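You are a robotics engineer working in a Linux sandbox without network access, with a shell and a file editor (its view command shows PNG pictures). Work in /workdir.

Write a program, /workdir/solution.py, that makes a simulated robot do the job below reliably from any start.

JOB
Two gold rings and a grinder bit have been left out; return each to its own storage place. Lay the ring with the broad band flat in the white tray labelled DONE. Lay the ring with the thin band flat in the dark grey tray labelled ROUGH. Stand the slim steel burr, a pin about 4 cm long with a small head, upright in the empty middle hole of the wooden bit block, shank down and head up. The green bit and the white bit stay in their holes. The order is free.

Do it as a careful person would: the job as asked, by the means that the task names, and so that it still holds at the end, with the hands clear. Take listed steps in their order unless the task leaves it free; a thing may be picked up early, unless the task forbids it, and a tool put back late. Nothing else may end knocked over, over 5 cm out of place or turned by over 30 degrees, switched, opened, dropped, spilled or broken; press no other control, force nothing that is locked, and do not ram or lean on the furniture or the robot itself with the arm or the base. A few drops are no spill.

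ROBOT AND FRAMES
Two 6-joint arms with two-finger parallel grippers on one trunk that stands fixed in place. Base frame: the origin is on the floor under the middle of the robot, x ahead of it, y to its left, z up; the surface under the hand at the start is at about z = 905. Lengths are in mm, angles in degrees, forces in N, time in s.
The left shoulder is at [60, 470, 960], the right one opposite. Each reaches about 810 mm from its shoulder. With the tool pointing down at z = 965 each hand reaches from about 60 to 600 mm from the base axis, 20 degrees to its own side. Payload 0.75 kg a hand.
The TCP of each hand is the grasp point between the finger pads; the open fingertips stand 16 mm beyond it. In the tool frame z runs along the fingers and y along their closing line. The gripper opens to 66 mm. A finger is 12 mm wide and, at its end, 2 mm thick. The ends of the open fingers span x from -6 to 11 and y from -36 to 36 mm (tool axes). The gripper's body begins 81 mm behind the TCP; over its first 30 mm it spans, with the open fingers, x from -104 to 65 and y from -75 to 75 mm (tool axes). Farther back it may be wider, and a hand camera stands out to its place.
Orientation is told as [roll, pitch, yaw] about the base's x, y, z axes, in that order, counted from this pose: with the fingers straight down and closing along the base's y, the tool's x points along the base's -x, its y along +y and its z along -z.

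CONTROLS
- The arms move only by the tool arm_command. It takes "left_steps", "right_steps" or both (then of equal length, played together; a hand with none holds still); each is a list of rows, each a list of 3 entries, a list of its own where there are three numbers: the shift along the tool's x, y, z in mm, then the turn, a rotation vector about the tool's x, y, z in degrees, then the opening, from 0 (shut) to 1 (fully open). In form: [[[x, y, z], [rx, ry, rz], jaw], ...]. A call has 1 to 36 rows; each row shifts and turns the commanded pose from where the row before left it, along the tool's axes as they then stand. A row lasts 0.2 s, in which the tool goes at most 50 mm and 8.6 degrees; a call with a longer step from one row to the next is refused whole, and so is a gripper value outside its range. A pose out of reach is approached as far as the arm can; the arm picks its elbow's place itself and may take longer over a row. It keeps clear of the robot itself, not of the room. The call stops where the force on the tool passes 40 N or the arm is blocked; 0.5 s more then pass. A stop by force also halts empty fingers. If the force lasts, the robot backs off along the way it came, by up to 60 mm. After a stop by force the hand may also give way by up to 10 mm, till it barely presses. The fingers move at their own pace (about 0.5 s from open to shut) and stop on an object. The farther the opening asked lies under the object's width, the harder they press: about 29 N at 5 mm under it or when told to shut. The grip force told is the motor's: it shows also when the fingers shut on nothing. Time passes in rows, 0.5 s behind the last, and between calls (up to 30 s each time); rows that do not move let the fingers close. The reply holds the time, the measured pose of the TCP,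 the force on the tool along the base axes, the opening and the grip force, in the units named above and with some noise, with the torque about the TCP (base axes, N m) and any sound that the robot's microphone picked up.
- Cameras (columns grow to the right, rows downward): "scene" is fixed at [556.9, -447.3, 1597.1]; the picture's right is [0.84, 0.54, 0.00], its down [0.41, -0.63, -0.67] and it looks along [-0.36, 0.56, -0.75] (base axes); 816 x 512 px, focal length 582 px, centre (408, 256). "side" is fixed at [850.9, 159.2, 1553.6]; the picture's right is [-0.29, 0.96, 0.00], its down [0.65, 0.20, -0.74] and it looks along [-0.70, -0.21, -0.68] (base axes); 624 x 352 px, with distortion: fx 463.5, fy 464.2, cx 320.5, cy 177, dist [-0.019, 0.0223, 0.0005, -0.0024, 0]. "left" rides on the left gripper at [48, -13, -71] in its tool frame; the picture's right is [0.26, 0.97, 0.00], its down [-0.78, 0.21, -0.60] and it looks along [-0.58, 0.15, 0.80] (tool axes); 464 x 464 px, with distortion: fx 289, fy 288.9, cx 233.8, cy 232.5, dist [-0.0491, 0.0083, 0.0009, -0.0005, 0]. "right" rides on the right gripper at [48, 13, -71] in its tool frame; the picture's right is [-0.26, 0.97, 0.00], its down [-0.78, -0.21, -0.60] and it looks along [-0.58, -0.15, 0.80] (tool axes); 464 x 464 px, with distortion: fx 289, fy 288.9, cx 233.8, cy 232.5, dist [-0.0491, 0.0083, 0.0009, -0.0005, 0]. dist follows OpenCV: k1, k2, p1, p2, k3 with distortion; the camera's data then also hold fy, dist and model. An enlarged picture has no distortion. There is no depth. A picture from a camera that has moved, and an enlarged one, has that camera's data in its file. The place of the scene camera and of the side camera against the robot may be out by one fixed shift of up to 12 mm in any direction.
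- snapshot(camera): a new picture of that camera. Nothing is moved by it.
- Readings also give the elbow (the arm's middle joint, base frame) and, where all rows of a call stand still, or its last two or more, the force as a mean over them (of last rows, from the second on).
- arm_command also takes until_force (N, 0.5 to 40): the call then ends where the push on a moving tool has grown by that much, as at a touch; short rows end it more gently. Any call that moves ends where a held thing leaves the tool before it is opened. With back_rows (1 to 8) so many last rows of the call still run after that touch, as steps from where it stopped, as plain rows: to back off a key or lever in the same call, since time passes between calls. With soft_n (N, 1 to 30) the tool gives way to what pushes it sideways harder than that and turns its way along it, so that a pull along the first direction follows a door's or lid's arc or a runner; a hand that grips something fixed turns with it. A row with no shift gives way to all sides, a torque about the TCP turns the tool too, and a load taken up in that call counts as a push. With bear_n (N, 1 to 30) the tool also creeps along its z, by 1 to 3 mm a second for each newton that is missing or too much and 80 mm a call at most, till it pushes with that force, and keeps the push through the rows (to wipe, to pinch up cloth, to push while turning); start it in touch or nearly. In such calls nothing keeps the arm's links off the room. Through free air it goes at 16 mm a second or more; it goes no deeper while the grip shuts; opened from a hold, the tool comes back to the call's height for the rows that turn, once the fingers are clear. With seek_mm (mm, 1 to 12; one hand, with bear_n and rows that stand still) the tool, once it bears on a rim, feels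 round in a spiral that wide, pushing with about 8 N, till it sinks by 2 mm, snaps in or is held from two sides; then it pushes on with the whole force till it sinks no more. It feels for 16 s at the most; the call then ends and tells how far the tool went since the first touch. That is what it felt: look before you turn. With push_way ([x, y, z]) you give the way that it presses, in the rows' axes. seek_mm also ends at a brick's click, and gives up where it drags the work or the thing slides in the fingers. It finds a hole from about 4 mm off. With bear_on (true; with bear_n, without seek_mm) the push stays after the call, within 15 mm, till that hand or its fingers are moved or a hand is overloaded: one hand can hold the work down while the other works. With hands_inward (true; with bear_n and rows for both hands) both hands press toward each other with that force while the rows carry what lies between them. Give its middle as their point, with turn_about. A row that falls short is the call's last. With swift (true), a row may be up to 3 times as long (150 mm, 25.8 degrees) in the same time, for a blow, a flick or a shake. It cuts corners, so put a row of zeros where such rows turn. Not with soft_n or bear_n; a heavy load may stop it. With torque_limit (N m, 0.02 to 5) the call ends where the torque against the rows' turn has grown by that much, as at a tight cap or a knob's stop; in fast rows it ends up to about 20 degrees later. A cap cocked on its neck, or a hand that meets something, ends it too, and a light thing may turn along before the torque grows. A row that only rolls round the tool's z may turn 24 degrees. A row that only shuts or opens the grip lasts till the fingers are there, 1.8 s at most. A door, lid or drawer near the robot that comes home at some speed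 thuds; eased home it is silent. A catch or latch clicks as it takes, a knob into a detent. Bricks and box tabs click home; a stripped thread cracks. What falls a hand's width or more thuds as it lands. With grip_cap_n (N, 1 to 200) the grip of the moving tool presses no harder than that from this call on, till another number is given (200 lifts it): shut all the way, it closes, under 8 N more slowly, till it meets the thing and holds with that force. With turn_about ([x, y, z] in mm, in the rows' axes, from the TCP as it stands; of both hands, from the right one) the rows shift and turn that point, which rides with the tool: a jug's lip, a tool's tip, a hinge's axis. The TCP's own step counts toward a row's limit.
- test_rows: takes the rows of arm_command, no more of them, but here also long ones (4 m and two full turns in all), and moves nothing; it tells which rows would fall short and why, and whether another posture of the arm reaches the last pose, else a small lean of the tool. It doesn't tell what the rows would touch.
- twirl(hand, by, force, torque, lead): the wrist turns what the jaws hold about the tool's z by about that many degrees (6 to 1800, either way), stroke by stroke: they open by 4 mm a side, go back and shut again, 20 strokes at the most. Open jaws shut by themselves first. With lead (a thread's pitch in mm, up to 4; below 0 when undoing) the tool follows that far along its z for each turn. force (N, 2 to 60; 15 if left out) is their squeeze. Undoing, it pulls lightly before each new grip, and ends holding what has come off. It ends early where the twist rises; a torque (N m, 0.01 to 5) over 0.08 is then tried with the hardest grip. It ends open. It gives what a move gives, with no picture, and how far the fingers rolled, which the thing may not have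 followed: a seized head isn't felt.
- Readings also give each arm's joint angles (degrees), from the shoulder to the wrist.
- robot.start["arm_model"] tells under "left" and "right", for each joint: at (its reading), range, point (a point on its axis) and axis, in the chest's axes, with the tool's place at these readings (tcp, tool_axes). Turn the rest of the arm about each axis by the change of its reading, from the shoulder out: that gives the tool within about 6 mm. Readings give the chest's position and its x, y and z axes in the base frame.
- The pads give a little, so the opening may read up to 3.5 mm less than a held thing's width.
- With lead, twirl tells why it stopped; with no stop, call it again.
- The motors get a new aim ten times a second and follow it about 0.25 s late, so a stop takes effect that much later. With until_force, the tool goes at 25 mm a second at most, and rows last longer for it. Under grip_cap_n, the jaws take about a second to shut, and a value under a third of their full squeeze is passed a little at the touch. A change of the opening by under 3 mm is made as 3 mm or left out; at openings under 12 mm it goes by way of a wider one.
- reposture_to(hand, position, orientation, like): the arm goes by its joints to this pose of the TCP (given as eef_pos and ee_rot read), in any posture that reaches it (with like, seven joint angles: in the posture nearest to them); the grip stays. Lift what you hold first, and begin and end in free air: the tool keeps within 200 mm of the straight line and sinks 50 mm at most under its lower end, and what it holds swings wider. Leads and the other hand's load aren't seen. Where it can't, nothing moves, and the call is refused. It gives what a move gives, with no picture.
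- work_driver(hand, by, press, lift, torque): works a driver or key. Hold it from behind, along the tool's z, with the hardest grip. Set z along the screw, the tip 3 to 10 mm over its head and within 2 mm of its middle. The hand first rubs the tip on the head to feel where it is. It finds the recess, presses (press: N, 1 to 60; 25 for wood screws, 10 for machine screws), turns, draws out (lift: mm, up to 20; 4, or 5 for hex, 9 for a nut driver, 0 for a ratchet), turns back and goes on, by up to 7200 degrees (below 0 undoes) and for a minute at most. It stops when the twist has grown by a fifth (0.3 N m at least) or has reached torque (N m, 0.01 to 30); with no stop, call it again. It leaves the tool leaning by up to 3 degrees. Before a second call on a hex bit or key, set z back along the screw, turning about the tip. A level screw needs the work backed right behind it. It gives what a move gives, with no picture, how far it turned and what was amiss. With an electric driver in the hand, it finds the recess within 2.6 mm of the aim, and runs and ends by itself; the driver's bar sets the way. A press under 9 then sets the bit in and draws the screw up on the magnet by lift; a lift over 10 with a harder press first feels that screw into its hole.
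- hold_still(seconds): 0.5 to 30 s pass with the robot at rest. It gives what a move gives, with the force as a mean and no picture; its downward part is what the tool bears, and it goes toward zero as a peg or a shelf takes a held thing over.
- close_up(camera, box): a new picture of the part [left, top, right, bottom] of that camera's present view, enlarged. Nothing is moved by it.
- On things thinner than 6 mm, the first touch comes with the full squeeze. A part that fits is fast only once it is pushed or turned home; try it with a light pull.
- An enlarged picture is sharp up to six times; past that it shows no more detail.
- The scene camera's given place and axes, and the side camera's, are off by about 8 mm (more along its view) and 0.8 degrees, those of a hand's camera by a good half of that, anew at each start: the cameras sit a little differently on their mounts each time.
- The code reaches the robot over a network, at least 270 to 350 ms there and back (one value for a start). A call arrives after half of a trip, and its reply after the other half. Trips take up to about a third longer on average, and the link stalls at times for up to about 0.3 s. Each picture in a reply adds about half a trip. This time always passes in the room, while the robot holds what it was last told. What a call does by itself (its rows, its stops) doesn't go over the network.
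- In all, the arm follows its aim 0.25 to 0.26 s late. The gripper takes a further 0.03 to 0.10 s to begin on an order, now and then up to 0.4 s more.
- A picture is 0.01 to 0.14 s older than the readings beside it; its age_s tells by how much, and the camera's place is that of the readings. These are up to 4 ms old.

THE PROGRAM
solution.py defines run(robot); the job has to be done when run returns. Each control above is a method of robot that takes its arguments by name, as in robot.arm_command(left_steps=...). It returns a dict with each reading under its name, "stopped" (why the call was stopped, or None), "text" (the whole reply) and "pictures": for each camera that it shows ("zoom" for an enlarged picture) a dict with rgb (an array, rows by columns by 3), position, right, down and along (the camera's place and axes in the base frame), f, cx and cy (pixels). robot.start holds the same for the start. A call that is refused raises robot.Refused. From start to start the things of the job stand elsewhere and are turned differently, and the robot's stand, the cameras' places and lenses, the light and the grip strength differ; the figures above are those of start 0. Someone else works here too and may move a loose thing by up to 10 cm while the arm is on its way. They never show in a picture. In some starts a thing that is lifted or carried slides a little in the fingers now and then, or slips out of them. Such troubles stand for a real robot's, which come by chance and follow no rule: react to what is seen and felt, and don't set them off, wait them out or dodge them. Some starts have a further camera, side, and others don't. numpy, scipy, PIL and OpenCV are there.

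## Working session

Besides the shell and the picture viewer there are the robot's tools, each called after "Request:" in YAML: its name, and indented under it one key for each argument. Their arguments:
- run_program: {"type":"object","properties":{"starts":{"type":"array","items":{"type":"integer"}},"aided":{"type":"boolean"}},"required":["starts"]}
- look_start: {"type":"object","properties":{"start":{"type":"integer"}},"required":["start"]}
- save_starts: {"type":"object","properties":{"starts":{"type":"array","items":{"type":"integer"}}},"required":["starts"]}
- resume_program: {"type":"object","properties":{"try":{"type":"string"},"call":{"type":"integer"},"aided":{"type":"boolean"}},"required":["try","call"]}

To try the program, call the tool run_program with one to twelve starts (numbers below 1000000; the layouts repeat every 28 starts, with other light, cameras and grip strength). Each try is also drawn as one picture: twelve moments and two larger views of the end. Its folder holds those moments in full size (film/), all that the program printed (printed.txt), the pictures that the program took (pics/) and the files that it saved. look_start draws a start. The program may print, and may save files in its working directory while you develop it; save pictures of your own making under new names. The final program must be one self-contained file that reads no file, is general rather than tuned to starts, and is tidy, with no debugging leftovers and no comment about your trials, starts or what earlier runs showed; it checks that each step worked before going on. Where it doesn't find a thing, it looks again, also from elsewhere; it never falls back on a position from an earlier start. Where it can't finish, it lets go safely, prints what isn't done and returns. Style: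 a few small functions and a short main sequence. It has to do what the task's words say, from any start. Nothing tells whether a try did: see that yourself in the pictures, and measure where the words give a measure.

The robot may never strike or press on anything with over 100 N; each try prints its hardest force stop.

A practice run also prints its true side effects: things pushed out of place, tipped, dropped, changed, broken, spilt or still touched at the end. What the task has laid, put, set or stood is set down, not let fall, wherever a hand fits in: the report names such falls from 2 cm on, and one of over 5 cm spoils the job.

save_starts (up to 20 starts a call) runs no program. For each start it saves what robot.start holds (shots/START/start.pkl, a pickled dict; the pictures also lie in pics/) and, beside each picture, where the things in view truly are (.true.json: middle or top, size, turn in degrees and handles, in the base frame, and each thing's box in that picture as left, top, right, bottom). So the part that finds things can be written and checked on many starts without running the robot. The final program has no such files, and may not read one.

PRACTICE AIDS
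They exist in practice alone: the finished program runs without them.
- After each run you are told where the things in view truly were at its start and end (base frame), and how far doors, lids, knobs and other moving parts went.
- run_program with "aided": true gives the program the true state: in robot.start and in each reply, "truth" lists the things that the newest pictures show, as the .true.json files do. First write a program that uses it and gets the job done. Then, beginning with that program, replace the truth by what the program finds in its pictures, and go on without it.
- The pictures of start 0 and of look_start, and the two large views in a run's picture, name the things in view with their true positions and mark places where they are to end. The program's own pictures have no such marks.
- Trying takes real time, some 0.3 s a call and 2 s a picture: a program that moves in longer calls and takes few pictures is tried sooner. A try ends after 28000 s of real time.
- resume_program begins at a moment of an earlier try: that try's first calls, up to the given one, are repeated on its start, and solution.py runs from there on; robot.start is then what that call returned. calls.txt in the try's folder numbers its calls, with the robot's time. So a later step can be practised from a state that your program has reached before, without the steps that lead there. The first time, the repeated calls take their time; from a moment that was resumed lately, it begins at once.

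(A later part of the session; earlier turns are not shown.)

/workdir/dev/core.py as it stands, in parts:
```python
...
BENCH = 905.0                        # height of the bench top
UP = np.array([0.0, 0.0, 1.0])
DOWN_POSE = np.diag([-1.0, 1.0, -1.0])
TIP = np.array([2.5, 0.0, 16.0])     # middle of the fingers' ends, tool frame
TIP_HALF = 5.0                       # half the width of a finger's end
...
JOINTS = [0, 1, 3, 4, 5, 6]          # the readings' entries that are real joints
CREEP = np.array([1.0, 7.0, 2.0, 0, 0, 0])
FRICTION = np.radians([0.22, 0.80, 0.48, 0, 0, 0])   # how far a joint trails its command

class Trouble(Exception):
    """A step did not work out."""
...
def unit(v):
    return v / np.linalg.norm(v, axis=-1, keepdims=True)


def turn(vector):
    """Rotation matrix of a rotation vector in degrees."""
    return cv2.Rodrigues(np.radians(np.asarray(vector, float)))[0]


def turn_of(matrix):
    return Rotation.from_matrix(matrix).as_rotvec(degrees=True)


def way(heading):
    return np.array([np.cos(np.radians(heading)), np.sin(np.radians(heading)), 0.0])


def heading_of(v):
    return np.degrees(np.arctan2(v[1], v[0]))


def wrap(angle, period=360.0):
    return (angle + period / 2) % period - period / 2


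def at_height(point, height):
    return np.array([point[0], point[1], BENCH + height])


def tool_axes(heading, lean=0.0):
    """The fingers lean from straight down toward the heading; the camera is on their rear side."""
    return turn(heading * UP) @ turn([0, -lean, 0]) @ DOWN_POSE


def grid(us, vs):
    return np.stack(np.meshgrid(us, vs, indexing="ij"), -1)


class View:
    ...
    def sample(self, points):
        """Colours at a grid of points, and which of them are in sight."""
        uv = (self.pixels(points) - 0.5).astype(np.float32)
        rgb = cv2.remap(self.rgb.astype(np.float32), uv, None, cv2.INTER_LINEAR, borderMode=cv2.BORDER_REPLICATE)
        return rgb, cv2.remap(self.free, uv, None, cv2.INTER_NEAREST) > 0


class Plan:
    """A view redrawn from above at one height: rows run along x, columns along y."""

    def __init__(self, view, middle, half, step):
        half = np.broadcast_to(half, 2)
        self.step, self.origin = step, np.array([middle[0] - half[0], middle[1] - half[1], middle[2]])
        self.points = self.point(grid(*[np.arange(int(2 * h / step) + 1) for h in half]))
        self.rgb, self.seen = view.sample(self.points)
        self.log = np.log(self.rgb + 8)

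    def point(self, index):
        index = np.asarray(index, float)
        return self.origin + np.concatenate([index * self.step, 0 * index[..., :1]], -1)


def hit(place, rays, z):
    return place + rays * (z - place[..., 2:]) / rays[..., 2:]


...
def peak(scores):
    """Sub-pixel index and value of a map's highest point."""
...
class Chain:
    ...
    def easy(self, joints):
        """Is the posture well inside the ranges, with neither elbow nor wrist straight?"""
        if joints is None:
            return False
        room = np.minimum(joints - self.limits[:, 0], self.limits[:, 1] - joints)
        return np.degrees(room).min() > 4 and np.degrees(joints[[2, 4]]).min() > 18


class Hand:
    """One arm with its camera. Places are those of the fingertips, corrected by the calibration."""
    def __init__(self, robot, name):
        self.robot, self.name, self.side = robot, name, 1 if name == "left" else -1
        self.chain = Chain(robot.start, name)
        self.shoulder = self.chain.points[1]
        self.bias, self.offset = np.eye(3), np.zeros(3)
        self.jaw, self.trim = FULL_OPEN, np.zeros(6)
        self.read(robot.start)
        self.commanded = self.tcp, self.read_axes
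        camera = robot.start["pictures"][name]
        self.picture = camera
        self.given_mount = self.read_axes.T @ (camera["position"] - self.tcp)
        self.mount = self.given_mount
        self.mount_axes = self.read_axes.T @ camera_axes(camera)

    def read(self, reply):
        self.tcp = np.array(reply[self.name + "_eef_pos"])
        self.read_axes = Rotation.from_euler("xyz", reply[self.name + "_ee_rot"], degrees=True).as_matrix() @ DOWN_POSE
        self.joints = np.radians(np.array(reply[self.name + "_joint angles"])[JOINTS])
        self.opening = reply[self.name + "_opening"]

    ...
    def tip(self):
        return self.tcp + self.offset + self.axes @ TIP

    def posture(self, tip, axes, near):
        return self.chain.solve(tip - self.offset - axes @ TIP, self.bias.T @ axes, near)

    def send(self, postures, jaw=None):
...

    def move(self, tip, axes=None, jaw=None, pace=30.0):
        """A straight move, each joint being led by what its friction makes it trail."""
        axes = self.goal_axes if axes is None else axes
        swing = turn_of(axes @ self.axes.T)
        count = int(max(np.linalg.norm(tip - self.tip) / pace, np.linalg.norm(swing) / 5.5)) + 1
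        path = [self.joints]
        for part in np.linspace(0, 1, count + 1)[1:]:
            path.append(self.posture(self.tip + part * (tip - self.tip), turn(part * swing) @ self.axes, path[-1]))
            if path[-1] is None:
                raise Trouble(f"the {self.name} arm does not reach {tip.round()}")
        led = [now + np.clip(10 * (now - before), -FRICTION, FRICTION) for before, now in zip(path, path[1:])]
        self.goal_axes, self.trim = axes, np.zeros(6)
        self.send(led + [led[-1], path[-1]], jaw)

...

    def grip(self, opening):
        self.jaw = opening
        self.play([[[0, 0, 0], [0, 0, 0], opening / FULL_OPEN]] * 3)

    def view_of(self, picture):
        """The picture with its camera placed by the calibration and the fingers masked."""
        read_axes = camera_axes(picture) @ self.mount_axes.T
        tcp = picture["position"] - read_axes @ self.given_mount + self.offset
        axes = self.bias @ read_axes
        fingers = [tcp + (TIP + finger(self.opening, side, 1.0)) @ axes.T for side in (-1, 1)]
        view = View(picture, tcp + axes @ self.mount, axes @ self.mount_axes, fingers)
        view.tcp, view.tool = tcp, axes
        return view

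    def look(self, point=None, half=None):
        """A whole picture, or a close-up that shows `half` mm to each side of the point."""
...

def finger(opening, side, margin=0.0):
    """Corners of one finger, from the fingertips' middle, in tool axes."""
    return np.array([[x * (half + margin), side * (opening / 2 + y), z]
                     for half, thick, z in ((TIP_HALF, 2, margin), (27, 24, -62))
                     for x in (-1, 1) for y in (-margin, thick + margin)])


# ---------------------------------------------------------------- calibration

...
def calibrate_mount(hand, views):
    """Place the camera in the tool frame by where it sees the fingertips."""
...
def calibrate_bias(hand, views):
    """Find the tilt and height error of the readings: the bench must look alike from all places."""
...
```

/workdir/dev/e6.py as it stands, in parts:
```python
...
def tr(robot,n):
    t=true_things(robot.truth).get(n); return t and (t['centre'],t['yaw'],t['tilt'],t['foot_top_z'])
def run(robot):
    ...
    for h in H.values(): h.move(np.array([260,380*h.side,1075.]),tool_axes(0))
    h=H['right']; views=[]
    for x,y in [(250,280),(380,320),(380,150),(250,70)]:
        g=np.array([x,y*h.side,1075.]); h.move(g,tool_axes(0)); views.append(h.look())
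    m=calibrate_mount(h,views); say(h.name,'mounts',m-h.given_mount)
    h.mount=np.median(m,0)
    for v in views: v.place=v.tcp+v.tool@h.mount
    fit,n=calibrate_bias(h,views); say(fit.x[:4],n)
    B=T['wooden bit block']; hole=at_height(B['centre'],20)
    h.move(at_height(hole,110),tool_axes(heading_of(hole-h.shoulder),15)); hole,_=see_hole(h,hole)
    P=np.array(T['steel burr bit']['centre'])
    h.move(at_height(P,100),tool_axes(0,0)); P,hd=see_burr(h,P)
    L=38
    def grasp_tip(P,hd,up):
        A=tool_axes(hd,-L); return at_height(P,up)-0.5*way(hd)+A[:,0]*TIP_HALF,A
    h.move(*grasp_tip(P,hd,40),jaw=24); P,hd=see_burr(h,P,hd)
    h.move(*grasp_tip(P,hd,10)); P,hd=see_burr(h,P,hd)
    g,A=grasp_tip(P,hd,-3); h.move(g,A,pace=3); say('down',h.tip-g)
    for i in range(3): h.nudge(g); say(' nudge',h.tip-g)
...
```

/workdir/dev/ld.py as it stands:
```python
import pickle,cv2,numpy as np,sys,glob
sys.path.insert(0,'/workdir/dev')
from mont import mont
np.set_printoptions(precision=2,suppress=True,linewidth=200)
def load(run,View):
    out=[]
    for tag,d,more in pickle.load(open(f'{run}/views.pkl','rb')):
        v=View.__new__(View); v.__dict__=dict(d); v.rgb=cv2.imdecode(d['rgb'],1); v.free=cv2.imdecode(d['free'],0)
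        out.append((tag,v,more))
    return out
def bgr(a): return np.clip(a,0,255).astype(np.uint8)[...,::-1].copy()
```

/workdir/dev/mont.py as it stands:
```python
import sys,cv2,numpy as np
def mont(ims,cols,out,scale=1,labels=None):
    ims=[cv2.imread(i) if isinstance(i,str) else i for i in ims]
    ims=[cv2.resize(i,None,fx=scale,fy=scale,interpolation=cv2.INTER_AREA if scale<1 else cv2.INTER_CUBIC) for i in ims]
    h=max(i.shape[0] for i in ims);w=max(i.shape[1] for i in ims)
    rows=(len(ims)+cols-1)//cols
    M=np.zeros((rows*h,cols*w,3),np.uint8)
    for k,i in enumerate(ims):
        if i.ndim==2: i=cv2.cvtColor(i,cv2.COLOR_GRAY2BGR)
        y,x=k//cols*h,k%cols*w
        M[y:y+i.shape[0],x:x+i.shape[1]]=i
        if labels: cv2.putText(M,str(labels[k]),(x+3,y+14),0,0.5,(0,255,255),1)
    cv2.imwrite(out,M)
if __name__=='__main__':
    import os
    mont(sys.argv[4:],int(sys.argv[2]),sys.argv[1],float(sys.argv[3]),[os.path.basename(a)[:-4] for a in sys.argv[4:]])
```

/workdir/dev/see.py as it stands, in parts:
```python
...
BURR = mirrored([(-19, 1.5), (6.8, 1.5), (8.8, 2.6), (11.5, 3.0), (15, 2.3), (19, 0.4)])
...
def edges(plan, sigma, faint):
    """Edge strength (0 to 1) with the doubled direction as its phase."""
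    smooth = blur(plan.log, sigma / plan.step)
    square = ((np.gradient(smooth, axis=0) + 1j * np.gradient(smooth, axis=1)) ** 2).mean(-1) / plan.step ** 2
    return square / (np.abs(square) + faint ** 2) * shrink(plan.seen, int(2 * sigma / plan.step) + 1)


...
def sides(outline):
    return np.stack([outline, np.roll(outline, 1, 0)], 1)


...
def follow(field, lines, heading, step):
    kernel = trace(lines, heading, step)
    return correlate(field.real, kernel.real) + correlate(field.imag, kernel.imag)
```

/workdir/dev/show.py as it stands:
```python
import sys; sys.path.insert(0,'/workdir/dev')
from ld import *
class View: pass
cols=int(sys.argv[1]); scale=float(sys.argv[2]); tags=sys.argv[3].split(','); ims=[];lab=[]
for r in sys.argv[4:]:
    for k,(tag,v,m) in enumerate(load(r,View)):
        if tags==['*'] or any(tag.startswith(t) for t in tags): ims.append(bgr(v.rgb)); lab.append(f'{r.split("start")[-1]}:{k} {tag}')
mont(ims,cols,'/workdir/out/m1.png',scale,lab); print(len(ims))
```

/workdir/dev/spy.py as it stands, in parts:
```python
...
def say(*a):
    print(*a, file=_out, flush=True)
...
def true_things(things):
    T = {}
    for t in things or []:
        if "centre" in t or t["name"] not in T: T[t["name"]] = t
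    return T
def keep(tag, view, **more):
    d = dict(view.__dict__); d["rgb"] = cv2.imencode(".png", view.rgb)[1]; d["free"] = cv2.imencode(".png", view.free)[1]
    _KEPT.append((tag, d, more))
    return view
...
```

View /workdir/out/m1.png

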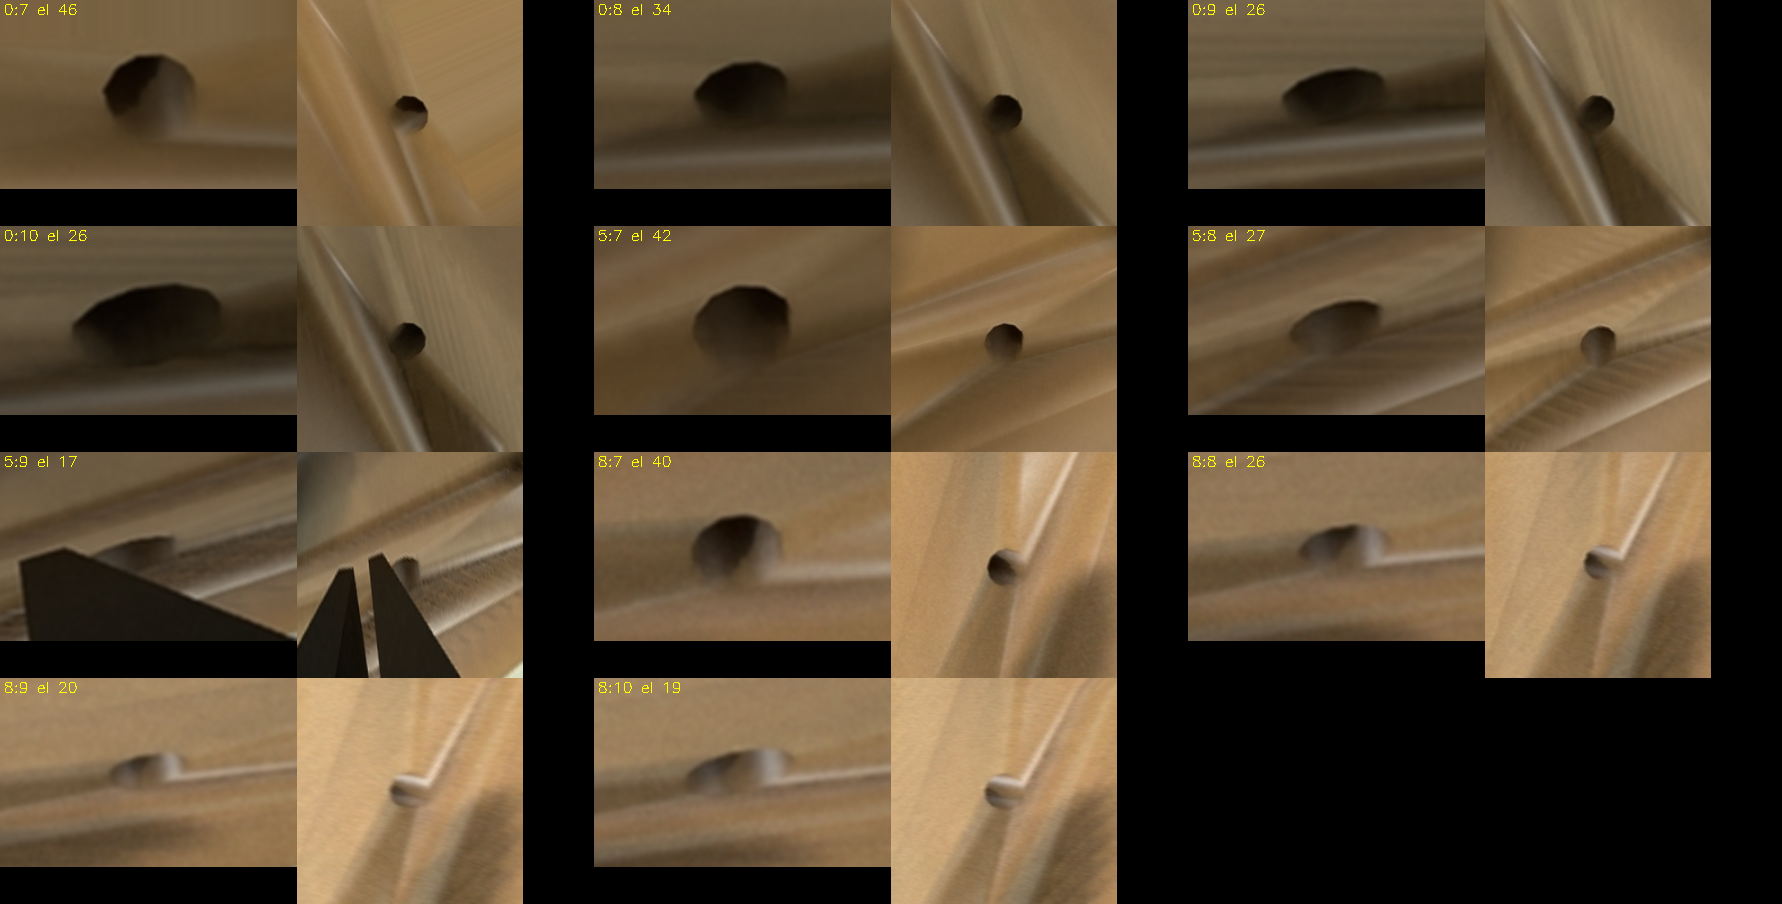

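```bash
cd /workdir && python3 - <<'E'
s=open('dev/core.py').read()
old=s[s.index("    def move(self"):s.index("    def grip(")]
new='''    def move(self, tip, axes=None, jaw=None, pace=30.0, free=True):
        """A straight move, each joint being led by what its friction makes it trail."""
        axes = self.goal_axes if axes is None else axes
        swing = turn_of(axes @ self.axes.T)
        count = int(max(np.linalg.norm(tip - self.tip) / pace, np.linalg.norm(swing) / 5.5)) + 1
        path = []
        for part in np.linspace(0, 1, count + 1):
            goal = self.tip + part * (tip - self.tip) + self.trim
            path.append(self.posture(goal, turn(part * swing) @ self.axes, path[-1] if path else self.joints))
            if path[-1] is None:
                raise Trouble(f"the {self.name} arm does not reach {tip.round()}")
        led = [now + np.clip(10 * (now - before), -FRICTION, FRICTION) for before, now in zip(path, path[1:])]
        self.goal_axes = axes
        self.send(led + [led[-1], path[-1]], jaw)
        if free:
            self.trim = np.clip(self.trim + 0.6 * (tip - self.tip), -6, 6)

'''
s=s.replace(old,new).replace("CREEP = np.array([1.0, 7.0, 2.0, 0, 0, 0])\n","").replace("FULL_OPEN, np.zeros(6)","FULL_OPEN, np.zeros(3)")
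s=s.replace("FRICTION = np.radians([0.22, 0.80, 0.48, 0, 0, 0])","FRICTION = np.radians([0.15, 0.80, 0.36, 0.15, 0.2, 0.15])")
s=s.replace("self.commanded = self.tcp, self.read_axes\n        camera","self.commanded = self.tcp, DOWN_POSE\n        camera")
old=s[s.index("class Plan:"):s.index("def hit(")]
new='''class Plan:
    """A view redrawn on a plane; unless told otherwise it is level, with rows along x and columns along y."""

    def __init__(self, view, middle, half, step, ways=np.eye(3)[:2]):
        half = np.broadcast_to(half, 2)
        self.step, self.ways, self.origin = step, ways, middle - half @ ways
        self.points = self.point(grid(*[np.arange(int(2 * h / step) + 1) for h in half]))
        self.rgb, self.seen = view.sample(self.points)
        self.log = np.log(self.rgb + 8)

    def point(self, index):
        return self.origin + np.asarray(index) * self.step @ self.ways


'''
s=s.replace(old,new)
old=s[s.index("def finger("):s.index("# ---------------------------------------------------------------- calibration")]
new='''def finger(opening, side, margin=0.0):
    """Corners of one finger, from the fingertips' middle, in tool axes."""
    return np.array([[x * (half + margin), side * (opening / 2 + y), z]
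                     for half, inner, outer, z in ((TIP_HALF, 0, 2, margin), (12, 0, 9, -20), (27, 6, 24, -62))
                     for x in (-1, 1) for y in (inner - margin, outer + margin)])


'''
s=s.replace(old,new).replace("finger(self.opening, side, 1.0)","finger(self.opening, side, 0.6)")
open('dev/core.py','w').write(s)
E
cat > dev/e10.py <<'E'
HEAD=BURR[1:-1]
LB=np.vstack([sides(BURR)]+[sides(HEAD*[1,k])[[1,2,3,4,6,7,8,9]] for k in (0.25,0.5,0.75)])
def arc(r,a0,a1,n=13):
    p=r*np.array([way(a)[:2] for a in np.linspace(a0,a1,n)]); return np.stack([p[:-1],p[1:]],1)
def see_burr(h,P,hd=0):
    v=keep('burr',h.look(P,35))
    pl=Plan(v,at_height(P,2.4),32,0.25); f=edges(pl,0.22,0.3)
    hs=np.arange(-12,13,3)+hd
    i,sc=peak(np.array([follow(f,LB,x,pl.step) for x in hs]))
    say('burr',pl.point(i[1:]),round(hs[0]+3*i[0],1),sc)
    return pl.point(i[1:]),hs[0]+3*i[0]
def hole_in(v,P,half):
    pl=Plan(v,P,half+3,0.1); f=edges(pl,0.15,0.2)
    S=follow(f,arc(1.75,-100,100),heading_of(v.place-P),pl.step)
    S[np.linalg.norm(pl.points-P,axis=-1)>half]=0
    i,sc=peak(S); return pl.point(i),sc
def see_hole(h,P,half=14):
    v=keep('hole',h.look(P,half+5),P=P,tip=h.tip)
    p,sc=hole_in(v,P,half); say('hole',p,sc)
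    return p,v
UL=np.array([[[-4,1.5],[-0.3,1.5]],[[-4,-1.5],[-0.3,-1.5]],[[-0.1,1.3],[0.35,0.5]],[[0.35,0.5],[0.35,-0.5]],[[0.35,-0.5],[-0.1,-1.3]]])
def end_in(v,end,pin,half=(7,4)):
    P=v.tcp+v.tool@(TIP+end); u=v.tool@pin; w=unit(np.cross(u,P-v.place))
    pl=Plan(v,P,np.array(half)+5,0.1,np.array([u,w])); f=edges(pl,0.12,0.2)
    S=follow(f,UL,0,pl.step); S[:50]=0;S[-50:]=0;S[:,:50]=0;S[:,-50:]=0
    i,sc=peak(S); return v.tool.T@(pl.point(i)-v.tcp)-TIP,sc
def tr(robot,n):
    t=true_things(robot.truth).get(n); return t and (t['centre'],t['tilt'],t['foot_top_z'][0])
def touch(h,g,low=0):
    for z in (3,7,11):
        h.move(g-z*UP,pace=2,free=False); e=h.tip-(g-z*UP); say('   touch',z,e)
        if e[2]>2: return
def run(robot):
    T=true_things(robot.truth)
    H={n:Hand(robot,n) for n in ('left','right')}
    for h in H.values(): h.move(np.array([260,380*h.side,1075.]),tool_axes(0))
    h=H['right']; views=[]
    for x,y in [(250,280),(380,320),(380,150),(250,70)]:
        g=np.array([x,y*h.side,1075.]); h.move(g,tool_axes(0)); views.append(h.look())
    m=calibrate_mount(h,views); say(h.name,'mounts',m-h.given_mount)
    h.mount=m[np.argmin(np.linalg.norm(m[:,None]-m,axis=-1).sum(1))]
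    for v in views: v.place=v.tcp+v.tool@h.mount
    fit,n=calibrate_bias(h,views); say(fit.x[:4],n)
    B=T['wooden bit block']; hole=at_height(B['centre'],20)
    h.move(at_height(hole,110),tool_axes(heading_of(hole-h.shoulder),15)); hole,_=see_hole(h,hole)
    P=np.array(T['steel burr bit']['centre'])
    h.move(at_height(P,100),tool_axes(0,0)); P,hd=see_burr(h,P)
    L=38
    def grasp_tip(P,hd,up):
        A=tool_axes(hd,-L); return at_height(P,up)+0.5*way(hd)+A[:,0]*TIP_HALF,A
    h.move(*grasp_tip(P,hd,30),jaw=24); P,hd=see_burr(h,P,hd)
    for k in range(3):
        h.move(*grasp_tip(P,hd,5),pace=8); g,A=grasp_tip(P,hd,0); touch(h,g)
        h.offset=h.offset+(g[2]-h.tip[2])*UP
        P,hd=see_burr(h,P,hd); e=h.tip-grasp_tip(P,hd,0)[0]; say('grasp err',e)
        if abs(e@way(hd))<1.2 and np.linalg.norm(e)<4: break
        h.move(h.tip+5*UP)
    h.grip(0); say('opening',h.opening); keep('gripped',h.look(P,25)); say(tr(robot,'steel burr bit'))
    A=h.axes; end=A.T@(at_height(P,1.5)-19*way(hd)-h.tip); end[1]=0
    pin=A.T@-(way(hd)+0.05*UP); pin[1]=0; pin=unit(pin); say('end',end,'pin',pin)
    h.move(h.tip+60*UP,pace=10); v=keep('lifted',h.look(h.tip+h.axes@end,13),end=end,pin=pin); say(tr(robot,'steel burr bit'))
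    end,sc=end_in(v,end,pin); say('end',end,sc)
    lean=np.degrees(np.arctan2(pin[0],pin[2]))
    best=None
    for hd in range(-180,180,5):
        q0=h.posture(hole+60*UP,tool_axes(hd,20),h.joints)
        q=h.posture(hole+15*UP,tool_axes(hd,lean),q0 if q0 is not None else h.joints)
        if h.chain.easy(q) and abs(hd-30)<110:
            c=abs(wrap(hd-B['yaw']-90,180))+max(0,40-np.degrees(q[4]))
            if best is None or c<best[0]: best=(c,hd,np.degrees(q))
    say(best); hd=best[1]; A=tool_axes(hd,lean)
    h.move(at_height(h.tip,110),tool_axes(0,0))
    h.move(at_height(hole,110),tool_axes(hd,15))
    E=lambda: h.tip+h.axes@end
    def go(p,**k): h.move(p-h.axes@end,**k)
    h.move(hole+45*UP-A@end,A,pace=10); hole,v=see_hole(h,hole); say(tr(robot,'steel burr bit'))
    first=v.place,unit(hole-v.place)
    go(hole+10*UP+6*way(hd),pace=8); touch(h,hole+6*way(hd)-h.axes@end)
    hole=hit(*first,E()[2]); say('first ray',hole)
    hole,v=see_hole(h,hole,5); e2,sc=end_in(v,end,pin,(3,2)); say('end',e2,sc,tr(robot,'steel burr bit'))
    rng=np.random.default_rng(0); loc=lambda d:np.array([d@way(hd),d@way(hd+90),d[2]])
    for k in range(9):
        go(at_height(E(),hole[2]-BENCH+4),pace=3); go(hole+3*UP,pace=3); e0=loc(E()-hole)
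        go(hole-3*UP,pace=1.5,free=False); e=loc(E()-hole)
        v=keep('peck',h.look(hole,10),end=end,pin=pin,hole=hole)
        say('peck',e0,e,tr(robot,'steel burr bit'),tr(robot,'wooden bit block')[0])
    for k in range(3):
        go(at_height(E(),hole[2]-BENCH+4),pace=3); go(hole+2*UP+way(k*120)*0.7,pace=3); e0=loc(E()-hole)
        r=robot.arm_command(right_steps=[[[0,0,0],[0,0,0],0]]*5,bear_n=3,seek_mm=2.5,push_way=(h.axes.T@-UP).tolist()); h.read(r); h.commanded=h.tcp,h.read_axes
        v=keep('seek',h.look(hole,10),end=end,pin=pin,hole=hole)
        say('seek',e0,loc(E()-hole),r['clock'],r['text'].split('\n')[-2:],tr(robot,'steel burr bit'),tr(robot,'wooden bit block')[0])
E
cat dev/core.py dev/see.py dev/e10.py dev/spy.py > solution.py
```

```text
(no output)
```

Request:
run_program:
  starts: [0,8,12]
  aided: true

```text
start 0: the program ran to its end; ended at 177 s after 80 calls; force stops 0; side effects: grinder/cap is still touched; bit block is still touched; picture: runs/012_start0/film.png
truly, at the start (base frame, mm): broad cast ring middle [262.0, 132.0, 908.0], turned 68.0 degrees; white ring tray top [378.0, 236.0, 908.0], turned -33.0 degrees; rough ring middle [304.0, 18.0, 907.0], turned -85.0 degrees; grey ring tray top [414.0, 20.0, 908.0], turned -82.0 degrees; steel burr bit middle [339.0, -100.0, 908.0], turned 90.0 degrees; bit block middle hole top [443.0, -192.0, 915.0], turned -136.0 degrees; white ring tray middle [378.0, 236.0, 913.0], turned -33.0 degrees; white felt bob middle [421.0, -213.0, 935.0], turned -137.0 degrees; grey ring tray middle [414.0, 20.0, 913.0], turned -82.0 degrees; green rubber point middle [463.0, -171.0, 936.0], turned -136.0 degrees; wooden bit block middle [443.0, -192.0, 915.0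], turned -136.0 degrees; wooden ring stick middle [518.0, 60.0, 916.0], turned 94.0 degrees; blow gun trigger middle [522.0, -213.0, 914.0], turned to -0.0 degrees (shut 0.0, open 14.0); yellow polishing cloth middle [602.0, 202.0, 906.0], its own corners [[690.0, 118.0, 906.0], [686.0, 285.0, 907.0], [519.0, 283.0, 908.0], [522.0, 117.0, 906.0]], 100% lying open; blue blow gun middle [546.0, -185.0, 914.0], turned 90.0 degrees; red rouge bar middle [600.0, -10.0, 916.0], turned 100.0 degrees
truly, at the end (base frame, mm): broad cast ring middle [262.0, 132.0, 908.0], turned 68.0 degrees; white ring tray top [378.0, 236.0, 908.0], turned -33.0 degrees; rough ring middle [304.0, 18.0, 907.0], turned -85.0 degrees; grey ring tray top [414.0, 20.0, 908.0], turned -82.0 degrees; steel burr bit middle [438.0, -192.0, 936.0], turned 50.0 degrees; bit block middle hole top [427.0, -211.0, 915.0], turned -137.0 degrees; green rubber point middle [448.0, -188.0, 935.0], turned -134.0 degrees; wooden bit block middle [427.0, -211.0, 915.0], turned -137.0 degrees; white felt bob middle [405.0, -234.0, 935.0], turned -137.0 degrees; blow gun trigger middle [522.0, -213.0, 914.0], turned to -0.0 degrees (shut 0.0, open 14.0); blue blow gun middle [546.0, -185.0, 914.0], turned 90.0 degrees; grey ring tray middle [414.0, 20.0, 913.0], turned -82.0 degrees; blue blow gun hose middle [618.0, -298.0, 910.0]; wooden ring stick middle [518.0, 60.0, 916.0], turned 94.0 degrees; steel ring peg middle [650.0, -100.0, 947.0], turned 90.0 degrees; red rouge bar middle [600.0, -10.0, 916.0], turned 100.0 degrees
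truly, parts that move: blow gun trigger turns from 0 (shut) to 14 (open) degrees: -0 at the start, -0 to -0 on the way, -0 at the end; bench scale tare button slides from 0 (shut) to 2 (open) mm: -0 at the start, -0 to -0 on the way, -0 at the end; red air cock turns from 0 (shut) to 90 (open) degrees: 90 at the start, 90 to 90 on the way, 90 at the end

start 8: the program ran to its end; ended at 43 s after 24 calls; force stops 0; side effects: none; picture: runs/012_start8/film.png
truly, at the start (base frame, mm): broad cast ring middle [254.0, 128.0, 908.0], turned 66.0 degrees; white ring tray top [412.0, 274.0, 908.0], turned 86.0 degrees; rough ring middle [299.0, 10.0, 907.0], turned 64.0 degrees; grey ring tray top [411.0, -31.0, 908.0], turned -90.0 degrees; steel burr bit middle [339.0, -150.0, 908.0], turned 90.0 degrees; bit block middle hole top [435.0, -250.0, 915.0], turned -5.0 degrees; grey ring tray middle [411.0, -31.0, 913.0], turned -90.0 degrees; green rubber point middle [406.0, -249.0, 936.0], turned -5.0 degrees; white ring tray middle [412.0, 274.0, 913.0], turned 86.0 degrees; wooden bit block middle [435.0, -250.0, 915.0], turned -5.0 degrees; white felt bob middle [465.0, -252.0, 935.0], turned -5.0 degrees; wooden ring stick middle [518.0, 10.0, 916.0], turned 94.0 degrees; blow gun trigger middle [522.0, -263.0, 914.0], turned to -0.0 degrees (shut 0.0, open 14.0); blue blow gun middle [546.0, -235.0, 914.0], turned 90.0 degrees; red rouge bar middle [600.0, -60.0, 916.0], turned 100.0 degrees; yellow polishing cloth middle [602.0, 152.0, 906.0], its own corners [[690.0, 68.0, 906.0], [686.0, 235.0, 907.0], [519.0, 233.0, 908.0], [522.0, 67.0, 906.0]], 100% lying open
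truly, at the end (base frame, mm): broad cast ring middle [254.0, 128.0, 908.0], turned 66.0 degrees; white ring tray top [412.0, 274.0, 908.0], turned 86.0 degrees; rough ring middle [299.0, 10.0, 907.0], turned 64.0 degrees; grey ring tray top [411.0, -31.0, 908.0], turned -90.0 degrees; steel burr bit middle [288.0, -205.0, 907.0], turned 110.0 degrees; bit block middle hole top [435.0, -250.0, 915.0], turned -5.0 degrees; wooden bit block middle [435.0, -250.0, 915.0], turned -5.0 degrees; grey ring tray middle [411.0, -31.0, 913.0], turned -90.0 degrees; white felt bob middle [465.0, -252.0, 935.0], turned -5.0 degrees; blow gun trigger middle [522.0, -263.0, 914.0], turned to -0.0 degrees (shut 0.0, open 14.0); wooden ring stick middle [518.0, 10.0, 916.0], turned 94.0 degrees; blue blow gun middle [546.0, -235.0, 914.0], turned 90.0 degrees; white ring tray middle [412.0, 274.0, 913.0], turned 86.0 degrees; red rouge bar middle [600.0, -60.0, 916.0], turned 100.0 degrees; steel ring peg middle [650.0, -150.0, 947.0], turned 90.0 degrees; bench scale tare button middle [534.0, 475.0, 924.0], slid to -0.0 (shut 0.0, open 2.0)
truly, parts that move: blow gun trigger turns from 0 (shut) to 14 (open) degrees: -0 at the start, -0 to -0 on the way, -0 at the end; bench scale tare button slides from 0 (shut) to 2 (open) mm: -0 at the start, -0 to -0 on the way, -0 at the end; red air cock turns from 0 (shut) to 90 (open) degrees: 90 at the start, 90 to 90 on the way, 90 at the end
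le "solution.py", line 480, in run
    h.move(at_height(h.tip,110),tool_axes(0,0))
    ~~~~~~^^^^^^^^^^^^^^^^^^^^^^^^^^^^^^^^^^^^^
  File "solution.py", line 242, in move
    self.send(led + [led[-1], path[-1]], jaw)
    ~~~~~~~~~^^^^^^^^^^^^^^^^^^^^^^^^^^^^^^^^
  File "solution.py", line 219, in send
    self.play(rows)
    ~~~~~~~~~^^^^^^
  File "solution.py", line 227, in play
    raise Trouble(f"the {self.name} arm stopped: {reply['stopped']}")
<run_path>.Trouble: the right arm stopped: stopped in row 2 (right hand): the held thing left the tool; the commanded pose is now the measured one

start 12: the program ran to its end; ended at 220 s after 90 calls; force stops 0; side effects: bit block is still touched; picture: runs/012_start12/film.png
truly, at the start (base frame, mm): broad cast ring middle [334.0, 140.0, 908.0], turned 99.0 degrees; white ring tray top [340.0, 271.0, 908.0], turned 2.0 degrees; rough ring middle [336.0, -18.0, 907.0], turned 33.0 degrees; grey ring tray top [440.0, 0.0, 908.0], turned 90.0 degrees; steel burr bit middle [339.0, -100.0, 908.0], turned 90.0 degrees; bit block middle hole top [366.0, -235.0, 915.0], turned -29.0 degrees; green rubber point middle [340.0, -222.0, 936.0], turned -29.0 degrees; white ring tray middle [340.0, 271.0, 913.0], turned 2.0 degrees; wooden bit block middle [366.0, -235.0, 915.0], turned -29.0 degrees; white felt bob middle [392.0, -249.0, 935.0], turned -29.0 degrees; grey ring tray middle [440.0, 0.0, 913.0], turned 90.0 degrees; wooden ring stick middle [518.0, 60.0, 916.0], turned 94.0 degrees; blow gun trigger middle [522.0, -213.0, 914.0], turned to -0.0 degrees (shut 0.0, open 14.0); yellow polishing cloth middle [602.0, 203.0, 906.0], its own corners [[690.0, 118.0, 906.0], [686.0, 286.0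, 907.0], [519.0, 284.0, 908.0], [522.0, 117.0, 906.0]], 100% lying open; blue blow gun middle [546.0, -185.0, 914.0], turned 90.0 degrees; red rouge bar middle [600.0, -10.0, 916.0], turned 100.0 degrees
truly, at the end (base frame, mm): broad cast ring middle [334.0, 140.0, 908.0], turned 99.0 degrees; white ring tray top [340.0, 271.0, 908.0], turned 2.0 degrees; rough ring middle [336.0, -18.0, 907.0], turned 33.0 degrees; grey ring tray top [440.0, 0.0, 908.0], turned 90.0 degrees; steel burr bit middle [339.0, -100.0, 908.0], turned 90.0 degrees; bit block middle hole top [366.0, -240.0, 915.0], turned -28.0 degrees; white felt bob middle [395.0, -254.0, 935.0], turned -34.0 degrees; wooden bit block middle [366.0, -240.0, 915.0], turned -28.0 degrees; green rubber point middle [340.0, -229.0, 935.0], turned -27.0 degrees; blow gun trigger middle [522.0, -213.0, 914.0], turned to -0.0 degrees (shut 0.0, open 14.0); blue blow gun middle [546.0, -185.0, 914.0], turned 90.0 degrees; white ring tray middle [340.0, 271.0, 913.0], turned 2.0 degrees; blue blow gun hose middle [618.0, -298.0, 910.0]; grey ring tray middle [440.0, 0.0, 913.0], turned 90.0 degrees; steel ring peg middle [650.0, -100.0, 947.0], turned 90.0 degrees; wooden ring stick middle [518.0, 60.0, 916.0], turned 94.0 degrees
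truly, parts that move: blow gun trigger turns from 0 (shut) to 14 (open) degrees: -0 at the start, -0 to -0 on the way, -0 at the end; bench scale tare button slides from 0 (shut) to 2 (open) mm: -0 at the start, -0 to -0 on the way, -0 at the end; red air cock turns from 0 (shut) to 90 (open) degrees: 90 at the start, 90 to 90 on the way, 90 at the end
```

```bash
cd /workdir && for s in 0 8 12; do echo == $s; cut -c1-330 runs/012_start$s/log.txt; done; python3 dev/show.py 10 0.4 '*' runs/012_start{0,8,12}
```

```text
== 0
right mounts [[1.78 2.21 2.06]
 [2.02 2.21 1.57]
 [1.88 2.2  2.05]
 [1.89 2.27 1.93]]
[ 0.4  -2.34 -0.79 -4.96] [105, 82, 61, 104, 10, 77]
hole [ 440.41 -196.01  925.  ] 0.95003146
burr [ 337.55 -105.73  907.4 ] -2.1 0.4271739
burr [ 341.22 -104.27  907.4 ] 0.5 0.4181827
   touch 3 [ 0.43 -0.62  4.97]
burr [ 341.85 -104.3   907.4 ] 0.4 0.43049067
grasp err [-0.2  -0.59  0.  ]
opening 1.9
([339.0, -100.0, 908.0], 87, 903.0)
end [11.59  0.   10.61] pin [0.75 0.   0.66]
([339.0, -98.0, 965.0], 88, 961.0)
end [10.42  0.23  9.63] 0.9586172
(1.0, -45, array([ 55.05,  27.49,  82.92, -46.67,  84.05, 109.66]))
hole [ 437.44 -194.49  925.  ] 0.946239
([441.0, -186.0, 1001.0], 1, 982.0)
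   touch 3 [-1.16  0.11  0.15]
   touch 7 [-1.29  0.08  0.64]
   touch 11 [-1.57 -0.47  1.92]
first ray [ 443.39 -202.86  915.92]
hole [ 440.23 -199.11  915.92] 0.5241597
end [10.54  0.17  9.72] 0.6472348 ([439.0, -188.0, 944.0], 1, 925.0)
peck [ 0.19 -0.25  2.74] [-0.31  0.63  1.24] ([440.0, -187.0, 945.0], 1, 926.0) [443.0, -192.0, 915.0]
peck [-0.73  0.89  3.34] [-0.57  0.15  1.12] ([439.0, -188.0, 945.0], 1, 926.0) [443.0, -192.0, 915.0]
peck [-0.49 -0.38  2.72] [-0.    0.76  1.52] ([440.0, -188.0, 946.0], 1, 927.0) [443.0, -192.0, 915.0]
peck [0.16 0.12 3.43] [-0.31  0.71  1.64] ([440.0, -188.0, 945.0], 1, 926.0) [443.0, -192.0, 915.0]
peck [-0.77  1.24  4.12] [0.26 0.55 0.84] ([440.0, -188.0, 945.0], 1, 926.0) [443.0, -192.0, 915.0]
peck [ 0.28 -0.43  2.35] [-0.28  0.1   2.32] ([440.0, -188.0, 947.0], 1, 927.0) [443.0, -192.0, 915.0]
peck [-0.19 -0.31  3.93] [-0.71  1.59  3.62] ([440.0, -187.0, 948.0], 1, 929.0) [443.0, -192.0, 915.0]
peck [-0.48  1.7   5.02] [0.44 0.28 1.15] ([440.0, -188.0, 945.0], 1, 926.0) [443.0, -192.0, 915.0]
peck [-0.08 -0.42  2.75] [-0.18  1.28  1.3 ] ([440.0, -187.0, 945.0], 1, 926.0) [443.0, -192.0, 915.0]
   STOP stopped in row 5 (right hand): it sank and bears again, or is held from two sides; the commanded pose is now the measured one
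seek [0.48 0.71 4.24] [ 6.97  2.88 -9.75] 128.3 ['chest axes: [[1.0, 0.0, 0.0], [0.0, 1.0, 0.0], [0.0, 0.0, 1.0]]', 'stopped in row 5 (right hand): it sank and bears again, or is held from two sides; the commanded pose is now the measured one'] ([448.0, -192.0, 936.0], 57, 923.0) [437.0, -188.0, 915.0]
seek [-0.19  1.7   0.56] [-0.22 -3.6  -9.63] 152.6 ['chest position: [-0.2, -0.0, 960.1]', 'chest axes: [[1.0, 0.0, 0.0001], [0.0, 1.0, 0.0], [-0.0001, 0.0, 1.0]]'] ([438.0, -191.0, 936.0], 58, 923.0) [432.0, -200.0, 915.0]
seek [-2.48  1.11  1.7 ] [-0.75 -3.96 -9.91] 176.0 ['chest position: [-0.2, -0.0, 960.1]', 'chest axes: [[1.0, 0.0, 0.0001], [0.0, 1.0, 0.0], [-0.0001, 0.0, 1.0]]'] ([438.0, -192.0, 936.0], 58, 923.0) [427.0, -211.0, 915.0]
real time 302 cpu 4
== 8
right mounts [[-1.73  3.53  3.42]
 [-0.86  6.45 -1.9 ]
 [ 2.67  1.79 -5.07]
 [-2.15  3.62  3.5 ]]
[ 2.51  0.92 -1.41 -5.05] [80, 64, 52, 103, 6, 45]
hole [ 432.45 -255.74  925.  ] 0.95423377
burr [ 342.68 -156.02  907.4 ] -1.1 0.42129135
burr [ 341.36 -155.19  907.4 ] -0.7 0.41798916
   touch 3 [0.29 0.45 2.48]
burr [ 341.05 -154.62  907.4 ] -1.0 0.38182202
grasp err [ 0.6  -0.14  0.  ]
opening 1.8
([339.0, -149.0, 907.0], 87, 902.0)
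end [11.74  0.   11.05] pin [0.75 0.   0.66]
([339.0, -149.0, 960.0], 88, 956.0)
end [10.2  -0.62  9.56] 0.9032584
(0.0, 85, array([   9.45,    9.09,  111.3 ,   54.15,   59.94, -106.37]))
   STOP stopped in row 2 (right hand): the held thing left the tool; the commanded pose is now the measured one
Traceback (most recent call last):
  File "solution.py", line 533, in run
    _run(Spy(robot))
    ~~~~^^^^^^^^^^^^
  File "solution.py", line 480, in run
    h.move(at_height(h.tip,110),tool_axes(0,0))
    ~~~~~~^^^^^^^^^^^^^^^^^^^^^^^^^^^^^^^^^^^^^
  File "solution.py", line 242, in move
    self.send(led + [led[-1], path[-1]], jaw)
    ~~~~~~~~~^^^^^^^^^^^^^^^^^^^^^^^^^^^^^^^^
  File "solution.py", line 219, in send
    self.play(rows)
    ~~~~~~~~~^^^^^^
  File "solution.py", line 227, in play
    raise Trouble(f"the {self.name} arm stopped: {reply['stopped']}")
<run_path>.Trouble: the right arm stopped: stopped in row 2 (right hand): the held thing left the tool; the commanded pose is now the measured one

real time 60 cpu 3
== 12
right mounts [[ 0.33 -2.1  -0.83]
 [ 0.62 -1.93 -1.37]
 [ 0.29 -2.16 -0.98]
 [ 0.33 -1.9  -0.83]]
[ 2.68  0.57 -1.47 -1.14] [82, 63, 44, 71, 13, 87]
hole [ 366.53 -240.85  925.  ] 0.9453523
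burr [ 341.7 -104.4  907.4] -0.8 0.39237183
burr [ 340.34 -103.65  907.4 ] -0.6 0.36118564
   touch 3 [0.12 0.35 2.48]
burr [ 327.48 -103.97  907.4 ] -0.7 0.39203736
grasp err [12.98  0.66  0.  ]
   touch 3 [0.6  1.06 1.79]
   touch 7 [0.7  0.33 5.99]
burr [ 340.44 -103.48  907.4 ] -0.5 0.41997164
grasp err [-12.26  -0.14   0.  ]
   touch 3 [0.92 0.74 5.11]
burr [ 327.82 -103.79  907.4 ] -0.6 0.3944123
grasp err [13.55  1.05  0.  ]
opening 0.0
([339.0, -100.0, 908.0], 87, 903.0)
end [18.38  0.   23.34] pin [0.75 0.   0.66]
([339.0, -100.0, 908.0], 87, 903.0)
end [22.81 -2.95 26.85] 0.08926684
(np.float64(8.975493411243164), 65, array([ 20.26,  -8.96, 134.29,  62.32,  35.02, -94.  ]))
hole [ 373.74 -237.56  925.  ] 0.23383516
([339.0, -100.0, 908.0], 87, 903.0)
   touch 3 [-1.26 -1.97 -1.2 ]
   touch 7 [-1.19 -0.63  0.12]
   touch 11 [-1.12  0.59  0.35]
first ray [ 379.71 -228.71  914.35]
hole [ 383.7  -228.9   914.35] 0.18591586
end [16.21  3.99 22.24] 0.0 ([339.0, -100.0, 908.0], 87, 903.0)
peck [0.71 0.62 3.69] [ 0.08  0.49 -2.74] ([339.0, -100.0, 908.0], 87, 903.0) [366.0, -235.0, 915.0]
peck [-1.11  0.68  2.07] [ 2.02 -0.88  0.63] ([339.0, -100.0, 908.0], 87, 903.0) [366.0, -235.0, 915.0]
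peck [ 1.2  -0.08  3.4 ] [ 2.67 -2.71  4.19] ([339.0, -100.0, 908.0], 87, 903.0) [366.0, -235.0, 915.0]
peck [ 2.97 -1.66  6.68] [ 0.8  -1.09  0.82] ([339.0, -100.0, 908.0], 87, 903.0) [366.0, -235.0, 915.0]
peck [ 0.11 -0.05  2.86] [ 0.88 -1.32 -0.57] ([339.0, -100.0, 908.0], 87, 903.0) [366.0, -235.0, 915.0]
peck [1.25 0.39 3.56] [ 1.08 -0.25  0.88] ([339.0, -100.0, 908.0], 87, 903.0) [366.0, -235.0, 915.0]
peck [ 0.66 -0.23  3.54] [ 1.37 -1.28  1.1 ] ([339.0, -100.0, 908.0], 87, 903.0) [366.0, -235.0, 915.0]
peck [ 0.1  -0.09  2.85] [ 1.79 -2.66  4.04] ([339.0, -100.0, 908.0], 87, 903.0) [366.0, -235.0, 915.0]
peck [ 1.66 -1.82  5.15] [ 1.73 -0.95  2.32] ([339.0, -100.0, 908.0], 87, 903.0) [366.0, -235.0, 915.0]
seek [ 2.41 -1.91  5.28] [  3.55  -0.89 -23.32] 159.8 ['chest position: [-0.0, 0.1, 960.2]', 'chest axes: [[1.0, 0.0, 0.0001], [0.0, 1.0, -0.0001], [-0.0001, 0.0001, 1.0]]'] ([339.0, -100.0, 908.0], 87, 903.0) [368.0, -237.0, 915.0]
seek [-1.44  0.62 -2.8 ] [  1.    -3.02 -24.05] 190.1 ['chest position: [-0.0, 0.1, 960.2]', 'chest axes: [[1.0, 0.0, 0.0001], [0.0, 1.0, -0.0001], [-0.0001, 0.0001, 1.0]]'] ([339.0, -100.0, 908.0], 87, 903.0) [366.0, -240.0, 915.0]
seek [ 0.86 -0.98 -2.77] [  4.34  -5.8  -23.92] 219.7 ['chest position: [-0.0, 0.1, 960.2]', 'chest axes: [[1.0, 0.0, 0.0001], [0.0, 1.0, -0.0001], [-0.0001, 0.0001, 1.0]]'] ([339.0, -100.0, 908.0], 87, 903.0) [366.0, -240.0, 915.0]
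real time 306 cpu 5
48
```

View /workdir/out/m1.png

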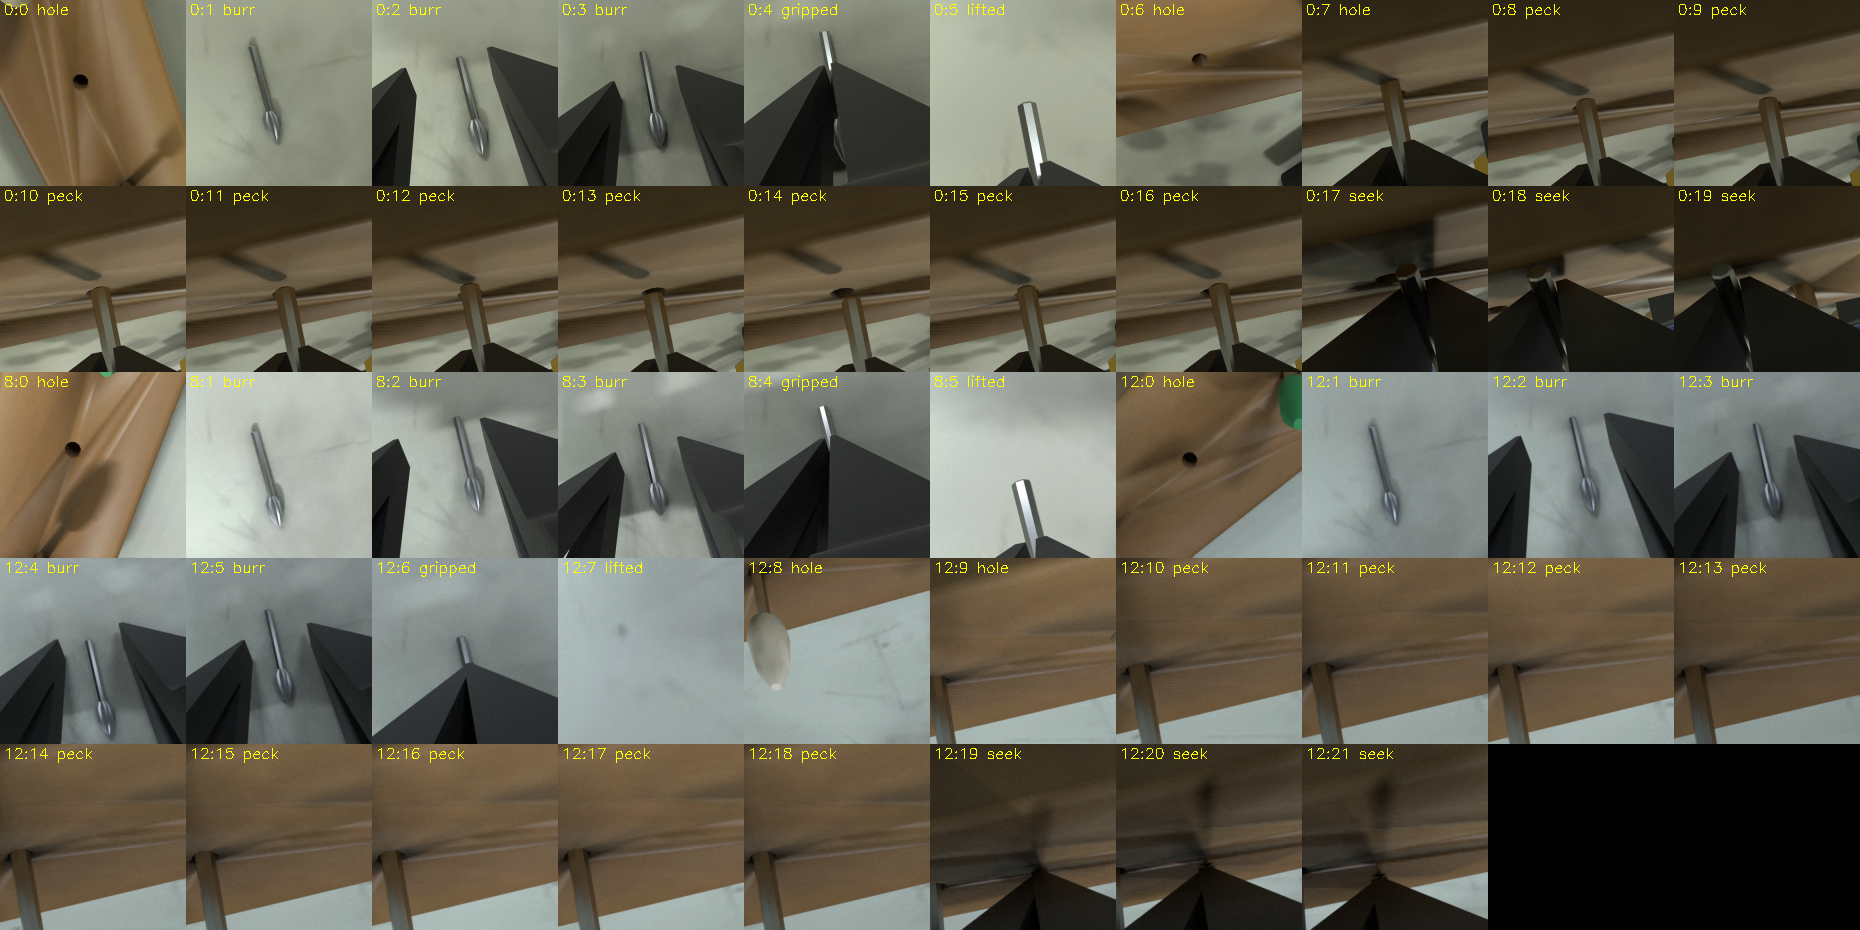

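```bash
cd /workdir && cat > /tmp/v5.py <<'E'
import sys,time; sys.path.insert(0,'/workdir/dev')
from ld import *
exec(open('dev/core.py').read()+open('dev/see.py').read())
ims=[];lab=[]
for s,ks in ((12,(2,3,4,5)),(8,(2,3))):
    V=load(f'runs/012_start{s}',View)
    for k in ks:
        v=V[k][1]; P=np.array([340,-104 if s==12 else -155,907.4])
        pl=Plan(v,P,(32,16),0.25); f=edges(pl,0.22,0.3)
        im=bgr(pl.rgb); im[~pl.seen,2]=200; ims+=[im,np.uint8(np.abs(f)*255)]
mont(ims,12,'out/m1.png',1.2)
E
python3 /tmp/v5.py
```

```text
(no output)
```

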